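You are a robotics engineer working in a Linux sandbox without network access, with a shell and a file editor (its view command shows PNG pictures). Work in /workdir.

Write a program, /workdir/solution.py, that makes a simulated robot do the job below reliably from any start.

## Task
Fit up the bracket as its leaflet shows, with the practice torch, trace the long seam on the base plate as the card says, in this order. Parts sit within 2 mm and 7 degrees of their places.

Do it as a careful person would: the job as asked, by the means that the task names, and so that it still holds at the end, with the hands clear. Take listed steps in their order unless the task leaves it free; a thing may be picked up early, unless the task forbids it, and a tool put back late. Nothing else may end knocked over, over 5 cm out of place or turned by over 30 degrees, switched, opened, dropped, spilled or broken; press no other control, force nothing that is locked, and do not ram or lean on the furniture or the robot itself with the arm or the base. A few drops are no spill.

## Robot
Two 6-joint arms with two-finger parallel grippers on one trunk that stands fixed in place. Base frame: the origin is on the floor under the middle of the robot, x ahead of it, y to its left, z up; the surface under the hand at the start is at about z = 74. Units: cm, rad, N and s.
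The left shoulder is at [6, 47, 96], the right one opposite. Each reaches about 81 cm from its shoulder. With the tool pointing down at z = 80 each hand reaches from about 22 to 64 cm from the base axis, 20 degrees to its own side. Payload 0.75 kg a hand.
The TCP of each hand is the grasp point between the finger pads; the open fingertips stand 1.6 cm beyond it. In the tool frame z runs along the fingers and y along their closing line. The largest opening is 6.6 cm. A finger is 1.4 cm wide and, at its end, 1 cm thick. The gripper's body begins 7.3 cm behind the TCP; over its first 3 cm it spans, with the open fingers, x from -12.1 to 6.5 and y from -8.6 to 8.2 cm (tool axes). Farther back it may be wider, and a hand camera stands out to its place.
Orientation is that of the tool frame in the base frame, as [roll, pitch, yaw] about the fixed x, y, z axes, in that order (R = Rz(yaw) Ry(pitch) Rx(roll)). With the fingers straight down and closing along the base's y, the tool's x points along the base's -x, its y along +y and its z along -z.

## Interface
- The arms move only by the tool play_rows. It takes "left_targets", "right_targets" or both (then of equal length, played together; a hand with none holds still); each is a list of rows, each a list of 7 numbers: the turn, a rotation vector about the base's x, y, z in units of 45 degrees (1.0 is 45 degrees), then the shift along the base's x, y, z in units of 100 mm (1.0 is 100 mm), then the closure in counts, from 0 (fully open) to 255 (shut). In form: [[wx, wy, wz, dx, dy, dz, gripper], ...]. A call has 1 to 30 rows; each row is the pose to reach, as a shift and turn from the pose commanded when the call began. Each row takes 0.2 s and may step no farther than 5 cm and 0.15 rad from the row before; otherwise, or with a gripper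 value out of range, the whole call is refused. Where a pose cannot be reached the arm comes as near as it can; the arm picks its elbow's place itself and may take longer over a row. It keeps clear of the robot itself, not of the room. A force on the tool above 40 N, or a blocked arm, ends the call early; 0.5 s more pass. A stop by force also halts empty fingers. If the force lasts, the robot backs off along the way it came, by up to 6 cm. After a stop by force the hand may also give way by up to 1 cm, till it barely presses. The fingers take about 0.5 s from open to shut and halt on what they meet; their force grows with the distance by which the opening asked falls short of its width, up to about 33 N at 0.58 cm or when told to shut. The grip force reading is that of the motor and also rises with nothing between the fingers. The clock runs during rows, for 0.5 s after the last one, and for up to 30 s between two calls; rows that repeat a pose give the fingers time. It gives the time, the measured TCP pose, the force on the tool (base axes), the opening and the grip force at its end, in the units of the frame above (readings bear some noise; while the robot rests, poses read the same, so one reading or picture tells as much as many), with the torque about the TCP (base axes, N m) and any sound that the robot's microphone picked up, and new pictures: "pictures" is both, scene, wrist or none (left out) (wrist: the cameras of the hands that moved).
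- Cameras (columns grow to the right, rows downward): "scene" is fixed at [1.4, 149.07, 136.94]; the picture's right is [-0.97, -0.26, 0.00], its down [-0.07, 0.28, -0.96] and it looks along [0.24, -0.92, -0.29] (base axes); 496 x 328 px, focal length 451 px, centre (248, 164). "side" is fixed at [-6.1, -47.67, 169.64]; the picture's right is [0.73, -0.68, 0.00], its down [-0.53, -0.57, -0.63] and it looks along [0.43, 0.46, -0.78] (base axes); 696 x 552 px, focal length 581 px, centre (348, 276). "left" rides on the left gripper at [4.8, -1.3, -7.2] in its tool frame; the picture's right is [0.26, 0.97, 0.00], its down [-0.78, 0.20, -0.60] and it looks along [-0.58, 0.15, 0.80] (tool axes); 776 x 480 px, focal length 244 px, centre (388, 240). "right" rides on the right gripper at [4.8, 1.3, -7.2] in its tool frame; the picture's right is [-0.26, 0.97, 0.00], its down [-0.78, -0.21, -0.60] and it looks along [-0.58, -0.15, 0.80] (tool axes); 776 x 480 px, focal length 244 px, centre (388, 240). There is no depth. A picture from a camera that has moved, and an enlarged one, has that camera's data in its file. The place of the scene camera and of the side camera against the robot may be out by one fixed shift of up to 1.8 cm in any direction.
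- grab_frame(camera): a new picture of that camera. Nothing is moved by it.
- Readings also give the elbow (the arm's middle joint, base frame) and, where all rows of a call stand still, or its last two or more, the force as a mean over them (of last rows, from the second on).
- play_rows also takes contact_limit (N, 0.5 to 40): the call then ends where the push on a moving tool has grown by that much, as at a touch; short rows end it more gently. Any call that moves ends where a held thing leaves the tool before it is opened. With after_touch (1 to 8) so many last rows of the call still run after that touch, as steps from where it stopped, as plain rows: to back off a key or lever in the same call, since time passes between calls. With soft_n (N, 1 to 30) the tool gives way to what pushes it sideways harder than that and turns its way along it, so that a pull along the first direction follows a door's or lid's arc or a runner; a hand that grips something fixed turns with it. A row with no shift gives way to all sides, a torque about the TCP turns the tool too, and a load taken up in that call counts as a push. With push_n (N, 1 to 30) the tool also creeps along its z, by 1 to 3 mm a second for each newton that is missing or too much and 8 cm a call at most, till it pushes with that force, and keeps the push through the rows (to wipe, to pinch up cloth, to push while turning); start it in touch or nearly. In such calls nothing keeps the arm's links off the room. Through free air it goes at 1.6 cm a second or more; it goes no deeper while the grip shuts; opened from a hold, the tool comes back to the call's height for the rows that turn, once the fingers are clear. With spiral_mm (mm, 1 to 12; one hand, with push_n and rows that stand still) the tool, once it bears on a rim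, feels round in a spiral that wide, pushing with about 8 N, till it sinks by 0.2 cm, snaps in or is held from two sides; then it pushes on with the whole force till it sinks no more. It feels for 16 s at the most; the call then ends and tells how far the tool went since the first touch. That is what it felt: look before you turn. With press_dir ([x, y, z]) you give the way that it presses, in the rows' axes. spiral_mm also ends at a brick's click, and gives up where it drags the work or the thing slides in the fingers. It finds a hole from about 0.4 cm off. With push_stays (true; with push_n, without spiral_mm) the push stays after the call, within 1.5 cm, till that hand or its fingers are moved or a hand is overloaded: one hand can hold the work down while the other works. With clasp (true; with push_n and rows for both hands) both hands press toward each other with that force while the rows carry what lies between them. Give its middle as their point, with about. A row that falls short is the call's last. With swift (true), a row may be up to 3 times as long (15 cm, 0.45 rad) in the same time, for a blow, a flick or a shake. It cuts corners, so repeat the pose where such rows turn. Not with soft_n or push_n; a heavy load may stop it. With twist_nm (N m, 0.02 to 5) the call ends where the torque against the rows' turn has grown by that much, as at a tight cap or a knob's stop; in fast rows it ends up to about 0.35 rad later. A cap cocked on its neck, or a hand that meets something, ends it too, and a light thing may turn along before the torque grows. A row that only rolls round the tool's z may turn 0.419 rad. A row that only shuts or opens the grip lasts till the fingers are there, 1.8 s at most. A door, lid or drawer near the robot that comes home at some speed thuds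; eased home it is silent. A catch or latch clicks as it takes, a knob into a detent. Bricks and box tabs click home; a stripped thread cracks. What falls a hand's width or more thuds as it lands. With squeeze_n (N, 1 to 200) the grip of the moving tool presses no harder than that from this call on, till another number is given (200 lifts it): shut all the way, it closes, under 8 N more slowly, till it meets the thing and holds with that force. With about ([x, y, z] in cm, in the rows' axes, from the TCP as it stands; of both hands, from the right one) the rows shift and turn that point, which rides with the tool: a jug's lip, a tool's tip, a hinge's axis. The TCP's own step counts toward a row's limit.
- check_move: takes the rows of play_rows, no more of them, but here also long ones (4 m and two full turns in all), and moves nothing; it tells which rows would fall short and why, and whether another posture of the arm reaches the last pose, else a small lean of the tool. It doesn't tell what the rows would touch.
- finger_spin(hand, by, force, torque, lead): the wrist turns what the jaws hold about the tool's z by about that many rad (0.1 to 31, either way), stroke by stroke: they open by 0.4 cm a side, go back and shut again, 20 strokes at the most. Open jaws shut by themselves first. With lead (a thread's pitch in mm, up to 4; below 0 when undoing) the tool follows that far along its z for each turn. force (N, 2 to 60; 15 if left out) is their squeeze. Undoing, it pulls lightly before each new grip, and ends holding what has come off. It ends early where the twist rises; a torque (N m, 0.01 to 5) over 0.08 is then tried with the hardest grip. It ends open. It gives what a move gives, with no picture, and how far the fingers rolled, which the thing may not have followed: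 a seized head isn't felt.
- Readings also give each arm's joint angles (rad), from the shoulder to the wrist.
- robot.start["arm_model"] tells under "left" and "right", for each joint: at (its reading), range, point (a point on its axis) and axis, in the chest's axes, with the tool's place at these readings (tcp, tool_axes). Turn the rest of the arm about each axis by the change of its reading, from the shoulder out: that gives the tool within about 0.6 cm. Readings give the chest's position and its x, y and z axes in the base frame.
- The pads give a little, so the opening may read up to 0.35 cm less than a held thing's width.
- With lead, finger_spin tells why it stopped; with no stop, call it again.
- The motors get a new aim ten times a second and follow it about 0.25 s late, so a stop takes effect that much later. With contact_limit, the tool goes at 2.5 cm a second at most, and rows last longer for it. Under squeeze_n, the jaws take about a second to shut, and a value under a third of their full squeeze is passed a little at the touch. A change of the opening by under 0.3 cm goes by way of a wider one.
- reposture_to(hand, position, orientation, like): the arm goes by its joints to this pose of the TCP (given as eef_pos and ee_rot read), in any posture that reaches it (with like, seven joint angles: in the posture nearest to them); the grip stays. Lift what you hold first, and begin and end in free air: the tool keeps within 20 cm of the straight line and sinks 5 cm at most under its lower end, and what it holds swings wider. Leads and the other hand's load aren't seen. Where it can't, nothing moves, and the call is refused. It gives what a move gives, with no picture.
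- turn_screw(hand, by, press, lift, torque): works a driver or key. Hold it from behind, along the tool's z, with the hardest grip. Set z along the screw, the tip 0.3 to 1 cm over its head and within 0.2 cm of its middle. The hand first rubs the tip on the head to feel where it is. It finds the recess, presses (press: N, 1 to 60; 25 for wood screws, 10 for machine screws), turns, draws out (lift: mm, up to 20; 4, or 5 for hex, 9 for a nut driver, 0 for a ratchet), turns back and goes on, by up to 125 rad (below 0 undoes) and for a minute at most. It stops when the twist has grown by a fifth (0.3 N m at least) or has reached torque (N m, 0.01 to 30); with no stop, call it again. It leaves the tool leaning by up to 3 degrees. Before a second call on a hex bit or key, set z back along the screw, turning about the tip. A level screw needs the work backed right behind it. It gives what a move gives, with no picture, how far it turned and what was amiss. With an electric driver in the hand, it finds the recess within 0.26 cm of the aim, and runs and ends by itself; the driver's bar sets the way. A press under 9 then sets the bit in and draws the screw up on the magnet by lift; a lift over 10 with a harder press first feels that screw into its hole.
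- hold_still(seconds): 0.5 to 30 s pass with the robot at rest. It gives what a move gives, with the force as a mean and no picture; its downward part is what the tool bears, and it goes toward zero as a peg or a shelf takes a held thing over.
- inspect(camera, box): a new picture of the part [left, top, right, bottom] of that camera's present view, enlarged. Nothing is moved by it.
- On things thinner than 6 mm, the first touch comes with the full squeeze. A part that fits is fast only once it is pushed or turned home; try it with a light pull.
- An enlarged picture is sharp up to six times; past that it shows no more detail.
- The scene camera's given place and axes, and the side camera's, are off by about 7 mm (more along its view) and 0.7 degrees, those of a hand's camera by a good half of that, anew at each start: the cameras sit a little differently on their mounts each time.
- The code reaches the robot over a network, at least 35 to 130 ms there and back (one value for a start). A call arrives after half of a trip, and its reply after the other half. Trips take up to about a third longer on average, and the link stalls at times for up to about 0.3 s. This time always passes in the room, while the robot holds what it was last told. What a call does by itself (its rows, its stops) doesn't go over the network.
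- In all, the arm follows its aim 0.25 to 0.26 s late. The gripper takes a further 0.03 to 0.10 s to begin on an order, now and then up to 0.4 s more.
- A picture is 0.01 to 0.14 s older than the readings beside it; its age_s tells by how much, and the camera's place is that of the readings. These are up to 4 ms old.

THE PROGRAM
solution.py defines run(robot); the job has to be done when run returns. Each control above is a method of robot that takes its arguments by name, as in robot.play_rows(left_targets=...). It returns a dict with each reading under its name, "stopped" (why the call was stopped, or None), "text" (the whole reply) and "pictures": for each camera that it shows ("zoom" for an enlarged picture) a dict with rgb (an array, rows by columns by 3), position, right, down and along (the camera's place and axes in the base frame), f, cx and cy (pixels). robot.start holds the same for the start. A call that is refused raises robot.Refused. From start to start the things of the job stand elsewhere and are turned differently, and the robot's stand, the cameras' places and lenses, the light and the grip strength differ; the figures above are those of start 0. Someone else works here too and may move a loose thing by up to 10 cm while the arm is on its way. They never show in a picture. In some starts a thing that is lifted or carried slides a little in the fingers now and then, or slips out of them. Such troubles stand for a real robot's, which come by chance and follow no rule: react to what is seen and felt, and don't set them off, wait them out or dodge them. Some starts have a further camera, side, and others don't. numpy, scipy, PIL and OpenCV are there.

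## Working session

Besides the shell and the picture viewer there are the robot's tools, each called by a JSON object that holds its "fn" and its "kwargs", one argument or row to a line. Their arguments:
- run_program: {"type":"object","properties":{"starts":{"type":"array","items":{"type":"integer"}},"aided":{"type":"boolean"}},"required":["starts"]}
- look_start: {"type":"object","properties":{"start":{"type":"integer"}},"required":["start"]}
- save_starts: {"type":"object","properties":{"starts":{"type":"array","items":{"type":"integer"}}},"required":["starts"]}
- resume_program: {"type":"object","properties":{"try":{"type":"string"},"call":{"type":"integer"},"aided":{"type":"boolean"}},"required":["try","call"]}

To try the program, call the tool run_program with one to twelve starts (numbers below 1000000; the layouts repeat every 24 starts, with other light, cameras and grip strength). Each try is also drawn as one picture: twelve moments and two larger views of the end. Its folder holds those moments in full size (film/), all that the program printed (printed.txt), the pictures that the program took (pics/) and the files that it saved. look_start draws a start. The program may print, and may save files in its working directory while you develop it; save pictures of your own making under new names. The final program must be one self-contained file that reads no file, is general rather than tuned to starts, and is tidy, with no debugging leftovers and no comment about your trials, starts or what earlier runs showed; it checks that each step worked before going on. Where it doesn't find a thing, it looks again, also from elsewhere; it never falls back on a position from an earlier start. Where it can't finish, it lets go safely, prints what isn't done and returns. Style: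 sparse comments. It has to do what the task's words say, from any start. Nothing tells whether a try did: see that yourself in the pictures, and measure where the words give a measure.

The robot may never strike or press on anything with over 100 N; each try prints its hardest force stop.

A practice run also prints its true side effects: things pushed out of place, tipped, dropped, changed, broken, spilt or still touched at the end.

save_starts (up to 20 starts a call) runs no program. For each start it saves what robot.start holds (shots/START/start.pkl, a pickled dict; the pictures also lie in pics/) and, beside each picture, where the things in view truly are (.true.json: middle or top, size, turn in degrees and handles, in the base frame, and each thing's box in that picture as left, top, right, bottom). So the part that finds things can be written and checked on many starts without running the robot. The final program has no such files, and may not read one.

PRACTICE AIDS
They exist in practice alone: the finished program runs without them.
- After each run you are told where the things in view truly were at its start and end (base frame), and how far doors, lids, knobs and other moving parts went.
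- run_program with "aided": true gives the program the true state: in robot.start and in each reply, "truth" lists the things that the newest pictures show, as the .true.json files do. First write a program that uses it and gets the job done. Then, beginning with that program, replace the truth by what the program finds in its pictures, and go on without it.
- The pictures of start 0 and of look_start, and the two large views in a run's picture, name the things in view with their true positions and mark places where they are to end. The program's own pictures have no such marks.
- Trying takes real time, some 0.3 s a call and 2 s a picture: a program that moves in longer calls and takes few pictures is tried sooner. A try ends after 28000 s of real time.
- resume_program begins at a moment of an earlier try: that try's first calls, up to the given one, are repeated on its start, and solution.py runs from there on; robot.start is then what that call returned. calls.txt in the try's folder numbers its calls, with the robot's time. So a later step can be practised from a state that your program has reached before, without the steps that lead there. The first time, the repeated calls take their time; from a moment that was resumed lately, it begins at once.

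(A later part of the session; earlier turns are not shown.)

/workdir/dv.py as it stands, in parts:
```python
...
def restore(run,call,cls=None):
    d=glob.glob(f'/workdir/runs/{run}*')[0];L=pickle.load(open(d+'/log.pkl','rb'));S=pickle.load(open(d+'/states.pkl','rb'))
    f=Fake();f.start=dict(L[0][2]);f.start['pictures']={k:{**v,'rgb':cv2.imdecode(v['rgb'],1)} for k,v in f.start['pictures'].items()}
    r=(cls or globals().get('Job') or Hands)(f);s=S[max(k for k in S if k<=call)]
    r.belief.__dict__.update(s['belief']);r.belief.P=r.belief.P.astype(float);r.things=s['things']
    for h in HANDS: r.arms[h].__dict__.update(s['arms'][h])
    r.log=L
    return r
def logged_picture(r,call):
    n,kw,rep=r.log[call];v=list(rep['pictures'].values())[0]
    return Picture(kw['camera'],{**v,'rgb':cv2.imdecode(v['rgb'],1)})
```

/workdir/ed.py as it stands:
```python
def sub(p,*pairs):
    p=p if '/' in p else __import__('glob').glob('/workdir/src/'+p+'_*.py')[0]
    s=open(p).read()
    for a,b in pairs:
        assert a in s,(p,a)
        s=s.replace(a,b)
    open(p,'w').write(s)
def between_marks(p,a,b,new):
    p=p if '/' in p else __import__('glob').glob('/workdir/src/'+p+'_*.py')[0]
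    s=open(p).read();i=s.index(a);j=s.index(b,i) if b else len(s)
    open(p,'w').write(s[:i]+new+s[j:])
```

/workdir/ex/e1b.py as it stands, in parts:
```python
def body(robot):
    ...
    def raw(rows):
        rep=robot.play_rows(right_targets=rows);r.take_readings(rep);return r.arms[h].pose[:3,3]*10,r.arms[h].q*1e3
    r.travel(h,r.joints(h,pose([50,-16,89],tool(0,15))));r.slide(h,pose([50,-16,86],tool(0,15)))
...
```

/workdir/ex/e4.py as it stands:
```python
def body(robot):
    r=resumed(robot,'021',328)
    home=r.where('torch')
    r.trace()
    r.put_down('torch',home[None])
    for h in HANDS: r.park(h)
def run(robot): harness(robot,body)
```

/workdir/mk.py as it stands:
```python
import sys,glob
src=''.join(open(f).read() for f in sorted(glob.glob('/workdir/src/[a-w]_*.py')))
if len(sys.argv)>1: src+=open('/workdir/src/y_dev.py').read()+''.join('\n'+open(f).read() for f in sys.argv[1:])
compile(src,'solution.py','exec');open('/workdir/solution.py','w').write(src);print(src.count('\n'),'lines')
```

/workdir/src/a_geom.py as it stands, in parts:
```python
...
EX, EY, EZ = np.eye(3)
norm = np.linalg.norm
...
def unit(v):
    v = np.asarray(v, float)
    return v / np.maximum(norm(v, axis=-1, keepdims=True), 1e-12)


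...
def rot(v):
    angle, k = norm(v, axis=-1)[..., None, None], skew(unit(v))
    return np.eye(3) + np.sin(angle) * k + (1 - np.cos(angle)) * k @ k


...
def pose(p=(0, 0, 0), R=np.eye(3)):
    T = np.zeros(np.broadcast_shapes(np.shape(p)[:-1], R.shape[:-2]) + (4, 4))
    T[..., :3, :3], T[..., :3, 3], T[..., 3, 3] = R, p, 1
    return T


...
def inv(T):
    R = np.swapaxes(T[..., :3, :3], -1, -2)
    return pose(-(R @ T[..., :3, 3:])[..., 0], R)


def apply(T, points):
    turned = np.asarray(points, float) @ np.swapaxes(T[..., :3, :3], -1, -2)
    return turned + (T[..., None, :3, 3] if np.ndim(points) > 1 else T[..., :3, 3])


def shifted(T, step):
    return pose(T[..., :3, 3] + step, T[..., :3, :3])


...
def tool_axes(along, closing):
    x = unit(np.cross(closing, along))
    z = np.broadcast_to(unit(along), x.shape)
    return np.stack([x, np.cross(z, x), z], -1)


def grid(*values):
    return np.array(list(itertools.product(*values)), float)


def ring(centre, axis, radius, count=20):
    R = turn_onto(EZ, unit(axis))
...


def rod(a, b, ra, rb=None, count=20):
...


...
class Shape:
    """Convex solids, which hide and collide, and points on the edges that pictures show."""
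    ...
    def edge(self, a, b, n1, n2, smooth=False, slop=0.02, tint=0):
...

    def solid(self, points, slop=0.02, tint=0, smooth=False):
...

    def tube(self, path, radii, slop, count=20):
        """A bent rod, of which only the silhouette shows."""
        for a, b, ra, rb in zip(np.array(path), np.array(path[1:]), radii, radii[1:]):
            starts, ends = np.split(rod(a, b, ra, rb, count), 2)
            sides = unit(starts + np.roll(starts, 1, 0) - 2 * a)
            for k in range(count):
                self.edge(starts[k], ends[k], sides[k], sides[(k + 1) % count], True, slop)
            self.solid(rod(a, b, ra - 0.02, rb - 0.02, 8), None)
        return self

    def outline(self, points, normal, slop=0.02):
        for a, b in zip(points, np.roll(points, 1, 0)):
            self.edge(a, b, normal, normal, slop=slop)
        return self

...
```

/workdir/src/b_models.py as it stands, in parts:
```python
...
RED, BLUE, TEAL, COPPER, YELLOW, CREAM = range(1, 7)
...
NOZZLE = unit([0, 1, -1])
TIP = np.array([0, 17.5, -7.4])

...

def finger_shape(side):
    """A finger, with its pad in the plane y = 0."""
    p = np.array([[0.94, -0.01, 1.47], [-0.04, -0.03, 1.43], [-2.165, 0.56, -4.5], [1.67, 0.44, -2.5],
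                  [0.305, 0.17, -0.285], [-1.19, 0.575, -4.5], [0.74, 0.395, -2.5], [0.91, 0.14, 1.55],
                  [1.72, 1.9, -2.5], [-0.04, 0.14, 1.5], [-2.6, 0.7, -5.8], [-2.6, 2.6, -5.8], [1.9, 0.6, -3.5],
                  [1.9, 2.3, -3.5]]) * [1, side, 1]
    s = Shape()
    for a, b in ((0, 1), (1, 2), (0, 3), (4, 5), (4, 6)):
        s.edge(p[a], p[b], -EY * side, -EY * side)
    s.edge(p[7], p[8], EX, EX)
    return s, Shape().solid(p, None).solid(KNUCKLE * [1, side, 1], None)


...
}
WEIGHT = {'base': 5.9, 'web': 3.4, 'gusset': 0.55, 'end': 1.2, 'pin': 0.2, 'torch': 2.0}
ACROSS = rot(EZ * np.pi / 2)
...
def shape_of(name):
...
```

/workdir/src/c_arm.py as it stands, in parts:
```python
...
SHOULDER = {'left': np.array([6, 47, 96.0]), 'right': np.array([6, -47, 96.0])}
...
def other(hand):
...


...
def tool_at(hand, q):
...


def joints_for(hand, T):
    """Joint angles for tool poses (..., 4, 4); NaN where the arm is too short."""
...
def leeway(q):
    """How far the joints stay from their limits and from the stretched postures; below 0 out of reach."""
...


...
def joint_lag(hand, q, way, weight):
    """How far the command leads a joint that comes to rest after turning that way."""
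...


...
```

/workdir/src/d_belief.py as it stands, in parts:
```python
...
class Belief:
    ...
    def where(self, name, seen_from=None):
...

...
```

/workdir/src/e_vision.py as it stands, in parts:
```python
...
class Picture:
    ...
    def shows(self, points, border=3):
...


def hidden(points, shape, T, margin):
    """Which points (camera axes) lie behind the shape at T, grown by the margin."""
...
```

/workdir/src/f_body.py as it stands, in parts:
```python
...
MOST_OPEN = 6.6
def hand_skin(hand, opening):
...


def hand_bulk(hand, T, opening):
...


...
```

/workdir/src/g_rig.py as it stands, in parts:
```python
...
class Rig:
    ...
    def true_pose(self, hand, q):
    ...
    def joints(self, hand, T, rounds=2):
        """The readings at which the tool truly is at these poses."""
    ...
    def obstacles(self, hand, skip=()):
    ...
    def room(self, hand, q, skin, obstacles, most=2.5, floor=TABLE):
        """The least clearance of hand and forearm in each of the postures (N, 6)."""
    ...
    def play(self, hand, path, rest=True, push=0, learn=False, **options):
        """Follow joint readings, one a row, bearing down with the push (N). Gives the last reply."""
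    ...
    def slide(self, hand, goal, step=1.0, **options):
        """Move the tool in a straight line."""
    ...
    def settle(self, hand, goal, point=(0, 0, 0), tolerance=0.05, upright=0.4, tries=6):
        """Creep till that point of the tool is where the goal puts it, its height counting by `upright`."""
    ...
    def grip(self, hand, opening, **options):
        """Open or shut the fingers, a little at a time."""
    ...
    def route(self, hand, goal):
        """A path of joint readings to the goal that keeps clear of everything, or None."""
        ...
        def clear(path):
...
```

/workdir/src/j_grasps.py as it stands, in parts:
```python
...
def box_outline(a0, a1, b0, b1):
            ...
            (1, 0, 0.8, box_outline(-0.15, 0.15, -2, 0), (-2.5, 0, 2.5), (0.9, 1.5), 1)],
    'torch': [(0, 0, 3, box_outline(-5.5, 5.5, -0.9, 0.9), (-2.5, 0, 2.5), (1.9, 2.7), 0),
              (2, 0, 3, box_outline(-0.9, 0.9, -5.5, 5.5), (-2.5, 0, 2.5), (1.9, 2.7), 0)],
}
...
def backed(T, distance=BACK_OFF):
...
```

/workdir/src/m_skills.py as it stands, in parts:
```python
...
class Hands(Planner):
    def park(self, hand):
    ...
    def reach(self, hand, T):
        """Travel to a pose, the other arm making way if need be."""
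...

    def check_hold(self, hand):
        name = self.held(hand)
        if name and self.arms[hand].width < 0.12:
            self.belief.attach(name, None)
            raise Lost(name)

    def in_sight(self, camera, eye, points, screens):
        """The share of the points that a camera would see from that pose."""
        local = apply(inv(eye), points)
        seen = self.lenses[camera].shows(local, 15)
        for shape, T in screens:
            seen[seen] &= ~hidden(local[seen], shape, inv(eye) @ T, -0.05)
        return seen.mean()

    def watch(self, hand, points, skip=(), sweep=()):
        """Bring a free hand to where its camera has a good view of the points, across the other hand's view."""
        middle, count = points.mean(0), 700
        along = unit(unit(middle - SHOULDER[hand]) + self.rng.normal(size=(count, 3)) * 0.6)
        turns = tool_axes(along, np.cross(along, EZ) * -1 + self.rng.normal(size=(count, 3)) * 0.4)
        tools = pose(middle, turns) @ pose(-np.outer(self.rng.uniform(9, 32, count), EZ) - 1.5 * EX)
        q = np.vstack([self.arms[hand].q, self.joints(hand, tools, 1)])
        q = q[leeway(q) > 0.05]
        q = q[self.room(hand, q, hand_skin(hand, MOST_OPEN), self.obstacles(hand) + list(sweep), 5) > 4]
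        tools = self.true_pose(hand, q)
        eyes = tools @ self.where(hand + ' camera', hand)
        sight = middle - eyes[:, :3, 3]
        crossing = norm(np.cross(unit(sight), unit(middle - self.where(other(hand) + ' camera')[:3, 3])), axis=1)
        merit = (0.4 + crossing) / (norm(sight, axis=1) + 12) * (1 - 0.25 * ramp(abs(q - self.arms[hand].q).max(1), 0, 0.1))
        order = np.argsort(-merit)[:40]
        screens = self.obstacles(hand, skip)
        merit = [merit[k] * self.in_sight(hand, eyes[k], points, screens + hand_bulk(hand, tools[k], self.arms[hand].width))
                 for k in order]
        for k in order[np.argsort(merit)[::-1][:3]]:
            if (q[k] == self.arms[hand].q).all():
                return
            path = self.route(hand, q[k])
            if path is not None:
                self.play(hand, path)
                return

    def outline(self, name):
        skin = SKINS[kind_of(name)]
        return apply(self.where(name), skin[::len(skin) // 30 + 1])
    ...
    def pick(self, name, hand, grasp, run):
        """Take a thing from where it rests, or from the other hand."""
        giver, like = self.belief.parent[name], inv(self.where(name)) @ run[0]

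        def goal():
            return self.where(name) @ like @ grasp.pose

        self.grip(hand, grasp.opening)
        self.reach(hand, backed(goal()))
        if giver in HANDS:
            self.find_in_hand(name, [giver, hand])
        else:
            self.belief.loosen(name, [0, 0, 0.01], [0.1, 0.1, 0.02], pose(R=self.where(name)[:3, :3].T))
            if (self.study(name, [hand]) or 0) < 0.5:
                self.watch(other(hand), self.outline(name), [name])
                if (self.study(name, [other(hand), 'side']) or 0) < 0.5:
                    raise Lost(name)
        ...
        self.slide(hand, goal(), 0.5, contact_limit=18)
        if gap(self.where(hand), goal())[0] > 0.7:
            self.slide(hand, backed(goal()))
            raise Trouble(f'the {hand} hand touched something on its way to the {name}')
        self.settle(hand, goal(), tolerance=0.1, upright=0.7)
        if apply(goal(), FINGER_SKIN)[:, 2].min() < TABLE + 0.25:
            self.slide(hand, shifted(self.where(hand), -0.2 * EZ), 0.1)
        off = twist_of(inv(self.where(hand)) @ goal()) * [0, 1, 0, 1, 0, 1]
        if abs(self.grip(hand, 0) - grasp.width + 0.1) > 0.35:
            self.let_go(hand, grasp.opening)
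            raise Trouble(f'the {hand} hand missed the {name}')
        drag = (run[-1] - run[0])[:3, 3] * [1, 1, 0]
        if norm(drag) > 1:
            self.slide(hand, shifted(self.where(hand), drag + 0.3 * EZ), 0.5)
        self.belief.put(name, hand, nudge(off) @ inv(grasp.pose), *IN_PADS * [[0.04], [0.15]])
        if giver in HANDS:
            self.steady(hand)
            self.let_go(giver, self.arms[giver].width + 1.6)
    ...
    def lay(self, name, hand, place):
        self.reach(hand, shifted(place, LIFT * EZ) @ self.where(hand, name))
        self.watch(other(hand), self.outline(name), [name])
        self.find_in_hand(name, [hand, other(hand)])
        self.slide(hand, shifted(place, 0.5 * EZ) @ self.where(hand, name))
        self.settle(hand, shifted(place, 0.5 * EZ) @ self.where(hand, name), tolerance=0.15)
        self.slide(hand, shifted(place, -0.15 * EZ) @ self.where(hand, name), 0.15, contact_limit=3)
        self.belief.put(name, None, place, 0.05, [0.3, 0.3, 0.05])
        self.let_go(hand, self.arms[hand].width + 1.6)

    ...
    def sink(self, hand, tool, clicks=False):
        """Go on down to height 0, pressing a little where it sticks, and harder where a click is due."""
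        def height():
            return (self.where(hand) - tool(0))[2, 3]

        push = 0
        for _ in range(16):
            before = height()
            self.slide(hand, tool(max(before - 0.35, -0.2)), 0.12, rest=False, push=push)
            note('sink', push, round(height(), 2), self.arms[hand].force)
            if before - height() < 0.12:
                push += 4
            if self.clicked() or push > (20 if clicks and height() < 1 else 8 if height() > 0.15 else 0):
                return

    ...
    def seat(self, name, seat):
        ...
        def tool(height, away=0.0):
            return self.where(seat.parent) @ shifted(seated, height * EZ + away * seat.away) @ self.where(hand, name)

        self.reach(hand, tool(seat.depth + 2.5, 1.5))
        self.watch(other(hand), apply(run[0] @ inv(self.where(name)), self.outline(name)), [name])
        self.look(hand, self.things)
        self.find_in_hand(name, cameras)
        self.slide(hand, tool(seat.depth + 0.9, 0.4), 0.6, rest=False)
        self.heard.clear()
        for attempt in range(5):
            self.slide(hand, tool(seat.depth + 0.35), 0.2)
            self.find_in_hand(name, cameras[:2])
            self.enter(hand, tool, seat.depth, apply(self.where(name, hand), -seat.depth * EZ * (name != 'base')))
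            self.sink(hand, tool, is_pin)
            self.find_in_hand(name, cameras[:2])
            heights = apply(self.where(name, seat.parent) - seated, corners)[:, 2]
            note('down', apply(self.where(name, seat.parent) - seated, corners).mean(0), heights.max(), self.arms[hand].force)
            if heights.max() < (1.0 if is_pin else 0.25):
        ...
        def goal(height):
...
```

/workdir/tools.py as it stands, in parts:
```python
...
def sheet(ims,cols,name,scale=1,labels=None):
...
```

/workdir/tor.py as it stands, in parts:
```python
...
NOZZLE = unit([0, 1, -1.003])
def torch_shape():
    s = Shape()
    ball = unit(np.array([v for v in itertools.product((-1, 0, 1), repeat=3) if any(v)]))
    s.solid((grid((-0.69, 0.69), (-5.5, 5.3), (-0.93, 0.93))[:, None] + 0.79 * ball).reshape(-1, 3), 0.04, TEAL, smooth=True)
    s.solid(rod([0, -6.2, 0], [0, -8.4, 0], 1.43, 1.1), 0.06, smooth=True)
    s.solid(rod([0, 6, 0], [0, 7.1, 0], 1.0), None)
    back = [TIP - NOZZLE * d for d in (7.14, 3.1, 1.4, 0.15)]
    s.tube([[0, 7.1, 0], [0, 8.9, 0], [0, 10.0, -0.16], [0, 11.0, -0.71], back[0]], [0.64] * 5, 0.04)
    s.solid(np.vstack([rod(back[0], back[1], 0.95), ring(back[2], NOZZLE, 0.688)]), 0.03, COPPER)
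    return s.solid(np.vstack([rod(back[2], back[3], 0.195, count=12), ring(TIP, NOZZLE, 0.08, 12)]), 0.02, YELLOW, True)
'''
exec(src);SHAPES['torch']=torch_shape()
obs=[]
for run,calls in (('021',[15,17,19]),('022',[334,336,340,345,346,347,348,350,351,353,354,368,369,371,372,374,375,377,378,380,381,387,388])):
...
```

```bash
cd /workdir; python3 - <<'E'
from ed import *
between_marks('b','def torch_shape','def finger_shape','''def torch_shape():
    s = Shape()
    ball = unit(np.array([v for v in itertools.product((-1, 0, 1), repeat=3) if any(v)]))
    s.solid((grid((-0.67, 0.67), (-5.5, 5.37), (-0.94, 0.94))[:, None] + 0.82 * ball).reshape(-1, 3), 0.04, TEAL, smooth=True)
    s.solid(rod([0, -6.2, 0], [0, -8.5, 0], 1.41, 1.1), 0.06, smooth=True)
    s.solid(rod([0, 6, 0], [0, 7.1, 0], 1.0), None)
    back = [TIP - NOZZLE * d for d in (7.19, 3.1, 1.38, 0.15)]
    s.tube([[0, 7.1, 0], [0, 8.9, 0], [0, 10, -0.12], [0, 11, -0.62], back[0]], 0.68, 0.05)
    s.solid(np.vstack([rod(back[0], back[1], 0.95), ring(back[2], NOZZLE, 0.685)]), 0.03, COPPER)
    return s.solid(np.vstack([rod(back[2], back[3], 0.195, count=12), ring(TIP, NOZZLE, 0.08, 12)]), 0.02, YELLOW, True)


''')
sub('b',("TIP = np.array([0, 17.5, -7.4])","TIP = np.array([0, 17.35, -6.95])"),("'torch': 2.0}","'torch': 3.8}"))
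between_marks('a','    def tube','    def outline','''    def tube(self, path, radius, slop, count=20):
        """A bent rod, of which only the silhouette shows."""
        for a, b in zip(np.array(path), np.array(path[1:])):
            starts, ends = np.split(rod(a, b, radius, count=count), 2)
            sides = unit(starts + np.roll(starts, 1, 0) - 2 * a)
            for k in range(count):
                self.edge(starts[k], ends[k], sides[k], sides[(k + 1) % count], True, slop)
            self.solid(rod(a, b, radius - 0.02, count=8), None)
        return self

''')
sub('j',("box_outline(-5.5, 5.5, -0.9, 0.9), (-2.5","box_outline(-5.4, 5.4, -1, 1), (-2.5"),("(2, 0, 3, box_outline(-0.9, 0.9, -5.5, 5.5)","(2, 0, 3.4, box_outline(-0.8, 0.8, -5.4, 5.4)"))
between_marks('m','    def in_sight','    def outline','''    def watch(self, hand, points, skip=(), sweep=()):
        """Bring a free hand to where its camera has a good view of the points, across the other hand's view."""
        arm, middle, count, uniform = self.arms[hand], points.mean(0), 900, self.rng.uniform
        along = unit(unit(middle - SHOULDER[hand]) - uniform(0, 1.2, (count, 1)) ** 2 * EZ + self.rng.normal(size=(count, 3)) * 0.6)
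        turns = tool_axes(along, np.cross(EZ, along) + self.rng.normal(size=(count, 3)) * 0.4)
        mount = self.where(hand + ' camera', hand)
        ahead = mount[:3, 3] + uniform(15, 40, (count, 1)) * (EZ - uniform(0, 0.4, (count, 1)) * EX)
        q = np.vstack([arm.q, self.joints(hand, pose(middle, turns) @ pose(-ahead), 1)])
        q = q[leeway(q) > 0.05]
        q = q[self.room(hand, q, hand_skin(hand, MOST_OPEN), self.obstacles(hand) + list(sweep), 5) > 3.5]
        eyes = self.true_pose(hand, q) @ mount
        local, sight = apply(inv(eyes), points), middle - eyes[:, :3, 3]
        seen = self.lenses[hand].shows(local, 15)
        for shape, T in hand_bulk(hand, inv(mount), arm.width)[1:]:
            seen[seen] = ~hidden(local[seen], shape, T, 0)
        for (k, point), (shape, T) in itertools.product(enumerate(points), self.obstacles(hand, skip)):
            seen[:, k] &= ~hidden(eyes[:, :3, 3] - point, shape, shifted(T, -point), -0.05)
        crossing = norm(np.cross(unit(sight), unit(middle - self.where(other(hand) + ' camera')[:3, 3])), axis=1)
        merit = seen.mean(1) ** 2 * (0.5 + crossing) / (norm(sight, axis=1) + 14) * (1 - 0.25 * (q != arm.q).any(1))
        for best in q[np.argsort(-merit)[:3]]:
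            if (best == arm.q).all():
                return
            path = self.route(hand, best)
            if path is not None:
                self.play(hand, path)
                return

''')
sub('m',("""        self.grip(hand, grasp.opening)
        self.reach(hand, backed(goal()))""","""        self.shape_hand(hand, grasp.opening)
        self.reach(hand, backed(goal()))"""),("""        self.grip(hand, 0)
        self.reach(hand, goal(3))""","""        self.shape_hand(hand, 0)
        self.reach(hand, goal(3))"""),
("    def check_hold","""    def shape_hand(self, hand, opening):
        \"\"\"Set the opening of an empty hand, away from all that its fingers could touch.\"\"\"
        skin = np.vstack([hand_skin(hand, width) for width in np.linspace(self.arms[hand].width, opening, 4)])
        if self.room(hand, self.arms[hand].q[None], skin, self.obstacles(hand)) < 0.5:
            self.park(hand)
        self.grip(hand, opening)

    def check_hold"""),
("""        self.slide(hand, shifted(place, 0.5 * EZ) @ self.where(hand, name))
        self.settle(hand, shifted(place, 0.5 * EZ) @ self.where(hand, name), tolerance=0.15)
        self.slide(hand, shifted(place, -0.15 * EZ) @ self.where(hand, name), 0.15, contact_limit=3)
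""","""        self.slide(hand, shifted(place, 0.5 * EZ) @ self.where(hand, name), 0.5)
        self.settle(hand, shifted(place, 0.5 * EZ) @ self.where(hand, name), tolerance=0.15)
        self.sink(hand, lambda height: shifted(place, height * EZ) @ self.where(hand, name))
"""),
("""        push = 0
        for _ in range(16):""","""        push = 0
        self.heard.clear()
        for _ in range(16):"""),("""        self.heard.clear()
        for attempt in range(5):""","""        for attempt in range(5):"""))
E
python3 mk.py ex/e4.py
```

```text
1804 lines
```

{"fn": "resume_program", "kwargs": {
  "try": "runs/021_start22",
  "call": 328,
  "aided": true
}}

```text
start 22: the program ran to its end; ended at 805 s after 66 calls; force stops 0; side effects: none; picture: runs/023_start22/film.png
truly, at the start (base frame, cm): base plate middle [32.3, 12.1, 76.7], turned -96.0 degrees; web plate middle [53.6, 9.8, 77.9], turned -96.0 degrees; small gusset middle [43.6, 14.1, 77.5], turned -6.0 degrees; end plate middle [43.3, 7.7, 78.2], turned -6.0 degrees; red lock pin middle [47.9, 3.8, 77.4], turned 18.0 degrees; red lock pin middle [62.3, 17.7, 76.2], turned -176.0 degrees; practice torch middle [36.4, -21.9, 75.5], turned 152.0 degrees; cream parts board middle [41.7, 11.0, 75.7], turned -96.0 degrees; torch run card middle [70.7, -40.8, 87.3], turned -90.0 degrees
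truly, at the end (base frame, cm): base plate middle [51.7, -19.0, 77.1], turned -90.0 degrees; web plate middle [53.2, -18.6, 80.1], turned -90.0 degrees; small gusset middle [51.1, -13.1, 79.7], turned 0.0 degrees; end plate middle [51.5, -26.1, 80.8], turned 1.0 degrees; red lock pin middle [51.6, -28.7, 77.6], turned 29.0 degrees; red lock pin middle [51.6, -9.3, 77.6], turned -170.0 degrees; practice torch middle [36.4, -22.1, 75.5], turned 152.0 degrees
truly, parts that move: teal mailer left inner wall turns from 90 (shut) to 0 (open) degrees: -0 at the start, -0 to -0 on the way, -0 at the end
```

```bash
cd /workdir; cat runs/023*/trace.txt | sed -E 's/(jig|board|pin .|gusset|end|web):[0-9.]*\/[0-9.]* ?//g' | cut -c1-170 | tail -n +12 | head -150
```

```text
[341] slide right miss [ 0.01 -0.02  0.32] F[ 3.   2.4 -3.1]  
[342] see right x1.0 base:0.86/0.03 torch:0.82/0.10
[342] plan torch 0.0 finish right w3.0 cinf z[-0.    0.25 -0.97] p[0.01 2.08 0.03] 
[344] travel right [ 37.65 -25.94  86.82] tilt 36 q[ 0.87  0.14  2.27 -1.    0.62 -2.53] 
[346] watch left dist 28 
[347] see right x1.0 base:0.84/0.07 torch:0.87/0.00
[348] see left x1.0 base:0.89/0.03 torch:0.87/0.10
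[349] see left x3.1 base:0.85/0.02 torch:0.86/0.02
[350] see side x6.0 base:0.92/0.09 torch:0.67/0.17
[350] tip [-3.29 -2.25  3.52]
[351] slide right miss [-0.09 -0.06 -0.05] F[ 0.4  1.5 -2.8]  
[352] see left x3.5 base:0.85/0.10 torch:0.75/0.14
[353] see side x6.0 base:0.90/0.05 torch:0.68/0.07
[353] tip [-4.47 -0.32  1.61]
[354] slide right miss [-0.07 -0.   -0.08] F[-0.7  0.  -3.2]  
[355] see left x3.7 base:0.85/0.02 torch:0.78/0.08
[356] see side x6.0 base:0.89/0.04 torch:0.69/0.05
[356] tip [-4.88  0.63  0.8 ]
[360] settle right left 0.023 
[361] slide right miss [ 0.03 -0.    0.05] F[-0.5  0.8 -2.8]  
[361] settle right left 0.076 
[362] see left x3.8 base:0.85/0.01 torch:0.78/0.04
[363] see side x6.0 base:0.88/0.03 torch:0.70/0.06
[363] tip [-5.19  1.22  0.44]
[365] see left x3.9 base:0.84/0.02 torch:0.78/0.05
[366] see side x6.0 base:0.89/0.02 torch:0.68/0.05
[366] tip [-2.42  1.12  0.45]
[368] see left x4.0 base:0.89/0.02 torch:0.77/0.05
[369] see side x6.0 base:0.89/0.02 torch:0.73/0.02
[369] tip [0.68 1.22 0.48]
[371] see left x4.1 base:0.88/0.03 torch:0.76/0.04
[372] see side x6.0 base:0.87/0.01 torch:0.73/0.05
[372] tip [3.71 1.16 0.44]
[374] see left x4.2 base:0.87/0.00 torch:0.83/0.03
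[375] see side x6.0 base:0.87/0.01 torch:0.78/0.05
[375] tip [6.43 1.09 0.48]
[376] slide right miss [0.07 0.06 0.21] F[ 0.6  0.4 -2.7]  
[376] misses [0.19 0.28 0.22 0.24 0.31]
[376] plan torch 0.0 finish right w3.0 cinf z[ 0.    0.26 -0.97] p[0.02 2.01 0.1 ] 
[378] travel left [ 33.86  39.76 110.76] tilt 21 q[-0.25 -0.45  1.9   0.    1.35  0.  ] 
[380] travel right [ 37.68 -19.38  80.77] tilt 28 q[ 0.79  0.75  1.35 -0.15  1.49 -0.25] 
[382] watch left dist 28 
[383] see right x1.0 base:0.83/0.04 torch:0.81/0.07
[384] see left x1.6 base:0.80/0.07 torch:0.66/0.04
[385] slide right miss [-0.01 -0.06 -0.  ] F[ 0.5  0.5 -3.7]  
[385] settle right left 0.061 
[386] slide right miss [ 0.01 -0.05 -0.03] F[ 0.5  0.8 -1.7]  
[386] sink 0 0.12 [ 0.5  0.8 -1.7]
[387] slide right miss [ 0.02 -0.03  0.15] F[-2.7 -3.8  2.8]  
[387] sink 0 -0.05 [-2.7 -3.8  2.8]
[388] slide right miss [ 0.04 -0.03  0.14] F[-0.8 -0.5  6.7]  
[388] sink 0 -0.06 [-0.8 -0.5  6.7]
[390] grip right 4.6 -> 4.6 F[-1.  -0.1  0.2] 
[391] slide right miss [-0.04 -0.08 -0.4 ] F[ 3.4  3.8 -0.2]  
[393] travel left [ 33.7   39.74 110.63] tilt 21 q[-0.25 -0.45  1.9   0.    1.35  0.  ] 
[394] travel right [ 33.94 -39.88 110.34] tilt 18 q[ 0.25 -0.45  1.9   0.    1.35  0.  ] 
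[394] cpu 18
```

```bash
cd /workdir; head -12 runs/023*/trace.txt | cut -c1-200; python3 - <<'E'
from dv import *
r=restore('023',400)
ims=[logged_picture(r,c).rgb for c in (362,368,374,375,384)]
ims.append(cv2.imread(glob.glob('runs/021*/o0328*')[0])[...,::-1])
sheet(ims,3,'/tmp/a.png',0.8)
E
```

```text
[328] plan torch 0.8 pick right w3.0 c0.8 z[ 0.    0.26 -0.97] p[0.   1.98 0.06] (1.4s)
[329] grip right 4.6 -> 4.6 F[-0.5  0.8  0. ] 
[331] travel left [ 33.7   39.78 110.58] tilt 21 q[-0.25 -0.45  1.9   0.    1.35  0.  ] 
[333] travel right [ 38.66 -17.84  81.23] tilt 28 q[ 0.8   0.8   1.24 -0.15  1.55 -0.24] 
[334] see right x1.0 jig:0.79/0.05 board:0.75/0.07 base:0.85/0.05 web:0.76/0.06 end:0.44/0.04 pin 0:0.78/0.07 pin 1:0.76/0.04 torch:0.88/0.11
[335] slide right miss [-0.03 -0.02 -0.03] F[ 0.1  0.8 -0.3]  
[336] see right x1.0 jig:0.79/0.01 board:0.76/0.01 base:0.87/0.01 web:0.80/0.01 end:0.44/0.01 pin 0:0.81/0.01 pin 1:0.75/0.01 torch:0.88/0.02
[336] settle right left 0.048 
[337] slide right miss [ 0.    0.15 -0.06] F[ 2.8  2.7 -0.5]  
[339] settle right left 0.025 
[340] grip right 0.0 -> 3.0 F[3.2 3.7 0.6] 
[341] slide right miss [ 0.01 -0.02  0.32] F[ 3.   2.4 -3.1]  
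```

View /tmp/a.png

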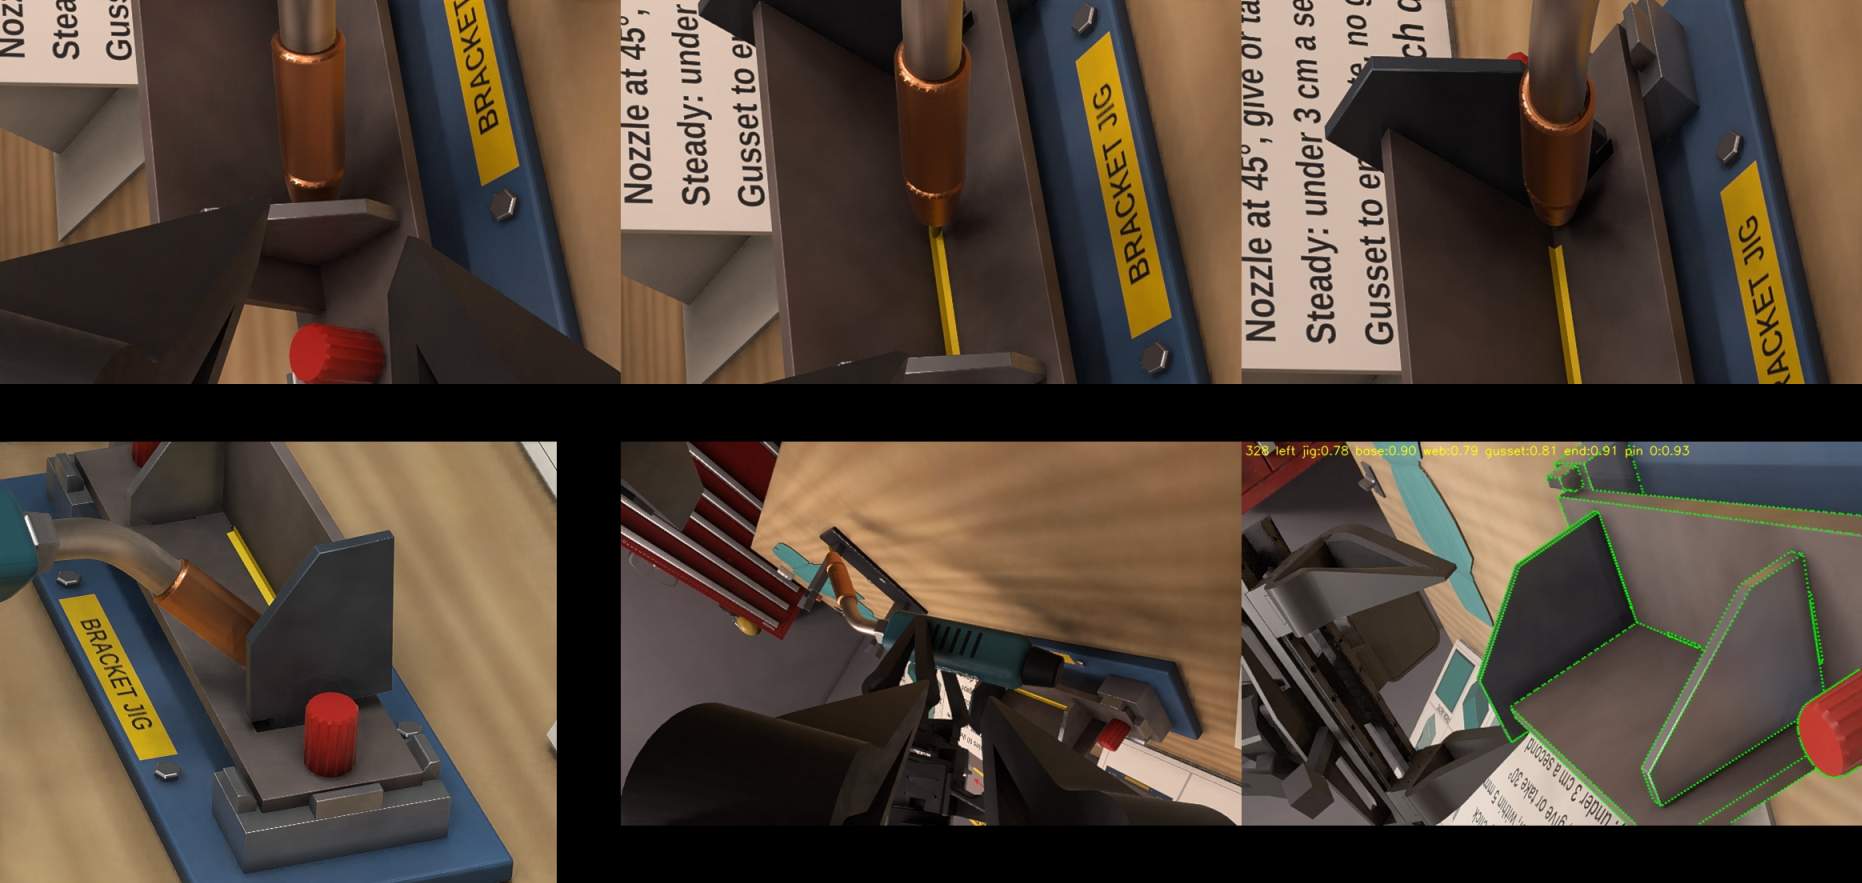

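```bash
cd /workdir; python3 - <<'E'
from dv import *
r=restore('023',328);L=r.log
print(r.where('right','end').round(2))
ob=[(shape_of('end'),r.where('end'))]
for w in (6.6,5.6,4.6): print(w,r.room('right',r.arms['right'].q[None],hand_skin('right',w),ob))
r=restore('023',331)
cmd=tool_at('right',r.arms['right'].aim)
for c in (332,333):
    rows=np.array(L[c][1]['right_targets']);T=pose(cmd[:3,3]+rows[:,3:6]*10,rot(rows[:,:3]*np.pi/4)@cmd[:3,:3]);cmd=T[-1]
    q=joints_for('right',T);q=q-joint_lag('right',q,0,0)
    if c==332:
        q=np.vstack([r.arms['right'].q,q]);qq=np.linspace(q[:-1],q[1:],4,endpoint=False).swapaxes(0,1).reshape(-1,6)
        print(r.room('right',qq,hand_skin('right',4.6),ob)[:40].reshape(-1,4));print(q[:8]);print(r.true_pose('right',q[:8])[:,:3,3])
E
```

```text
[[ 0.01  1.   -0.01  0.21]
 [ 0.7   0.    0.72 -3.58]
 [ 0.72 -0.01 -0.7   6.23]
 [ 0.    0.    0.    1.  ]]
6.6 [1.55]
5.6 [1.55]
4.6 [1.55]
[[1.54 1.92 2.31 2.5 ]
 [2.5  2.5  2.5  2.5 ]
 [2.5  2.5  2.5  2.5 ]
 [2.5  2.5  2.5  2.5 ]
 [2.5  2.5  2.5  2.5 ]
 [2.5  2.5  2.5  2.5 ]
 [2.5  2.5  2.43 1.97]
 [1.52 1.55 1.58 1.82]
 [2.08 2.15 2.27 2.41]
 [2.5  2.5  2.5  2.5 ]]
[[0.07 0.63 1.63 0.95 1.06 1.09]
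 [0.03 0.58 1.62 0.92 1.1  1.11]
 [0.   0.55 1.62 0.9  1.14 1.12]
 [0.04 0.54 1.62 0.9  1.13 1.15]
 [0.07 0.53 1.61 0.91 1.11 1.18]
 [0.1  0.53 1.6  0.88 1.13 1.14]
 [0.13 0.53 1.59 0.86 1.14 1.1 ]
 [0.16 0.57 1.57 0.83 1.16 1.06]]
[[ 51.84 -29.65  83.63]
 [ 52.25 -31.22  86.02]
 [ 52.18 -32.69  87.38]
 [ 52.1  -30.99  88.  ]
 [ 52.18 -29.5   88.68]
 [ 51.42 -28.32  88.71]
 [ 50.77 -27.15  88.78]
 [ 49.77 -26.06  87.  ]]
```

```bash
cd /workdir && ls && wc -l src/*.py
```

```text
dims.py
dv.py
ed.py
ex
fr.py
jl.py
mk.py
ov.py
pics
runs
shots
solution.py
src
start0
t1.py
t2.py
t3.py
t4.py
t5.py
t6.py
t7.py
t8.py
tools.py
tor.py
z.py
  192 src/a_geom.py
  111 src/b_models.py
  122 src/c_arm.py
   87 src/d_belief.py
  192 src/e_vision.py
   53 src/f_body.py
  256 src/g_rig.py
   67 src/h_eyes.py
   85 src/j_grasps.py
  165 src/k_plan.py
  260 src/m_skills.py
   77 src/p_job.py
   39 src/x_base.py
  129 src/y_dev.py
 1835 total
```

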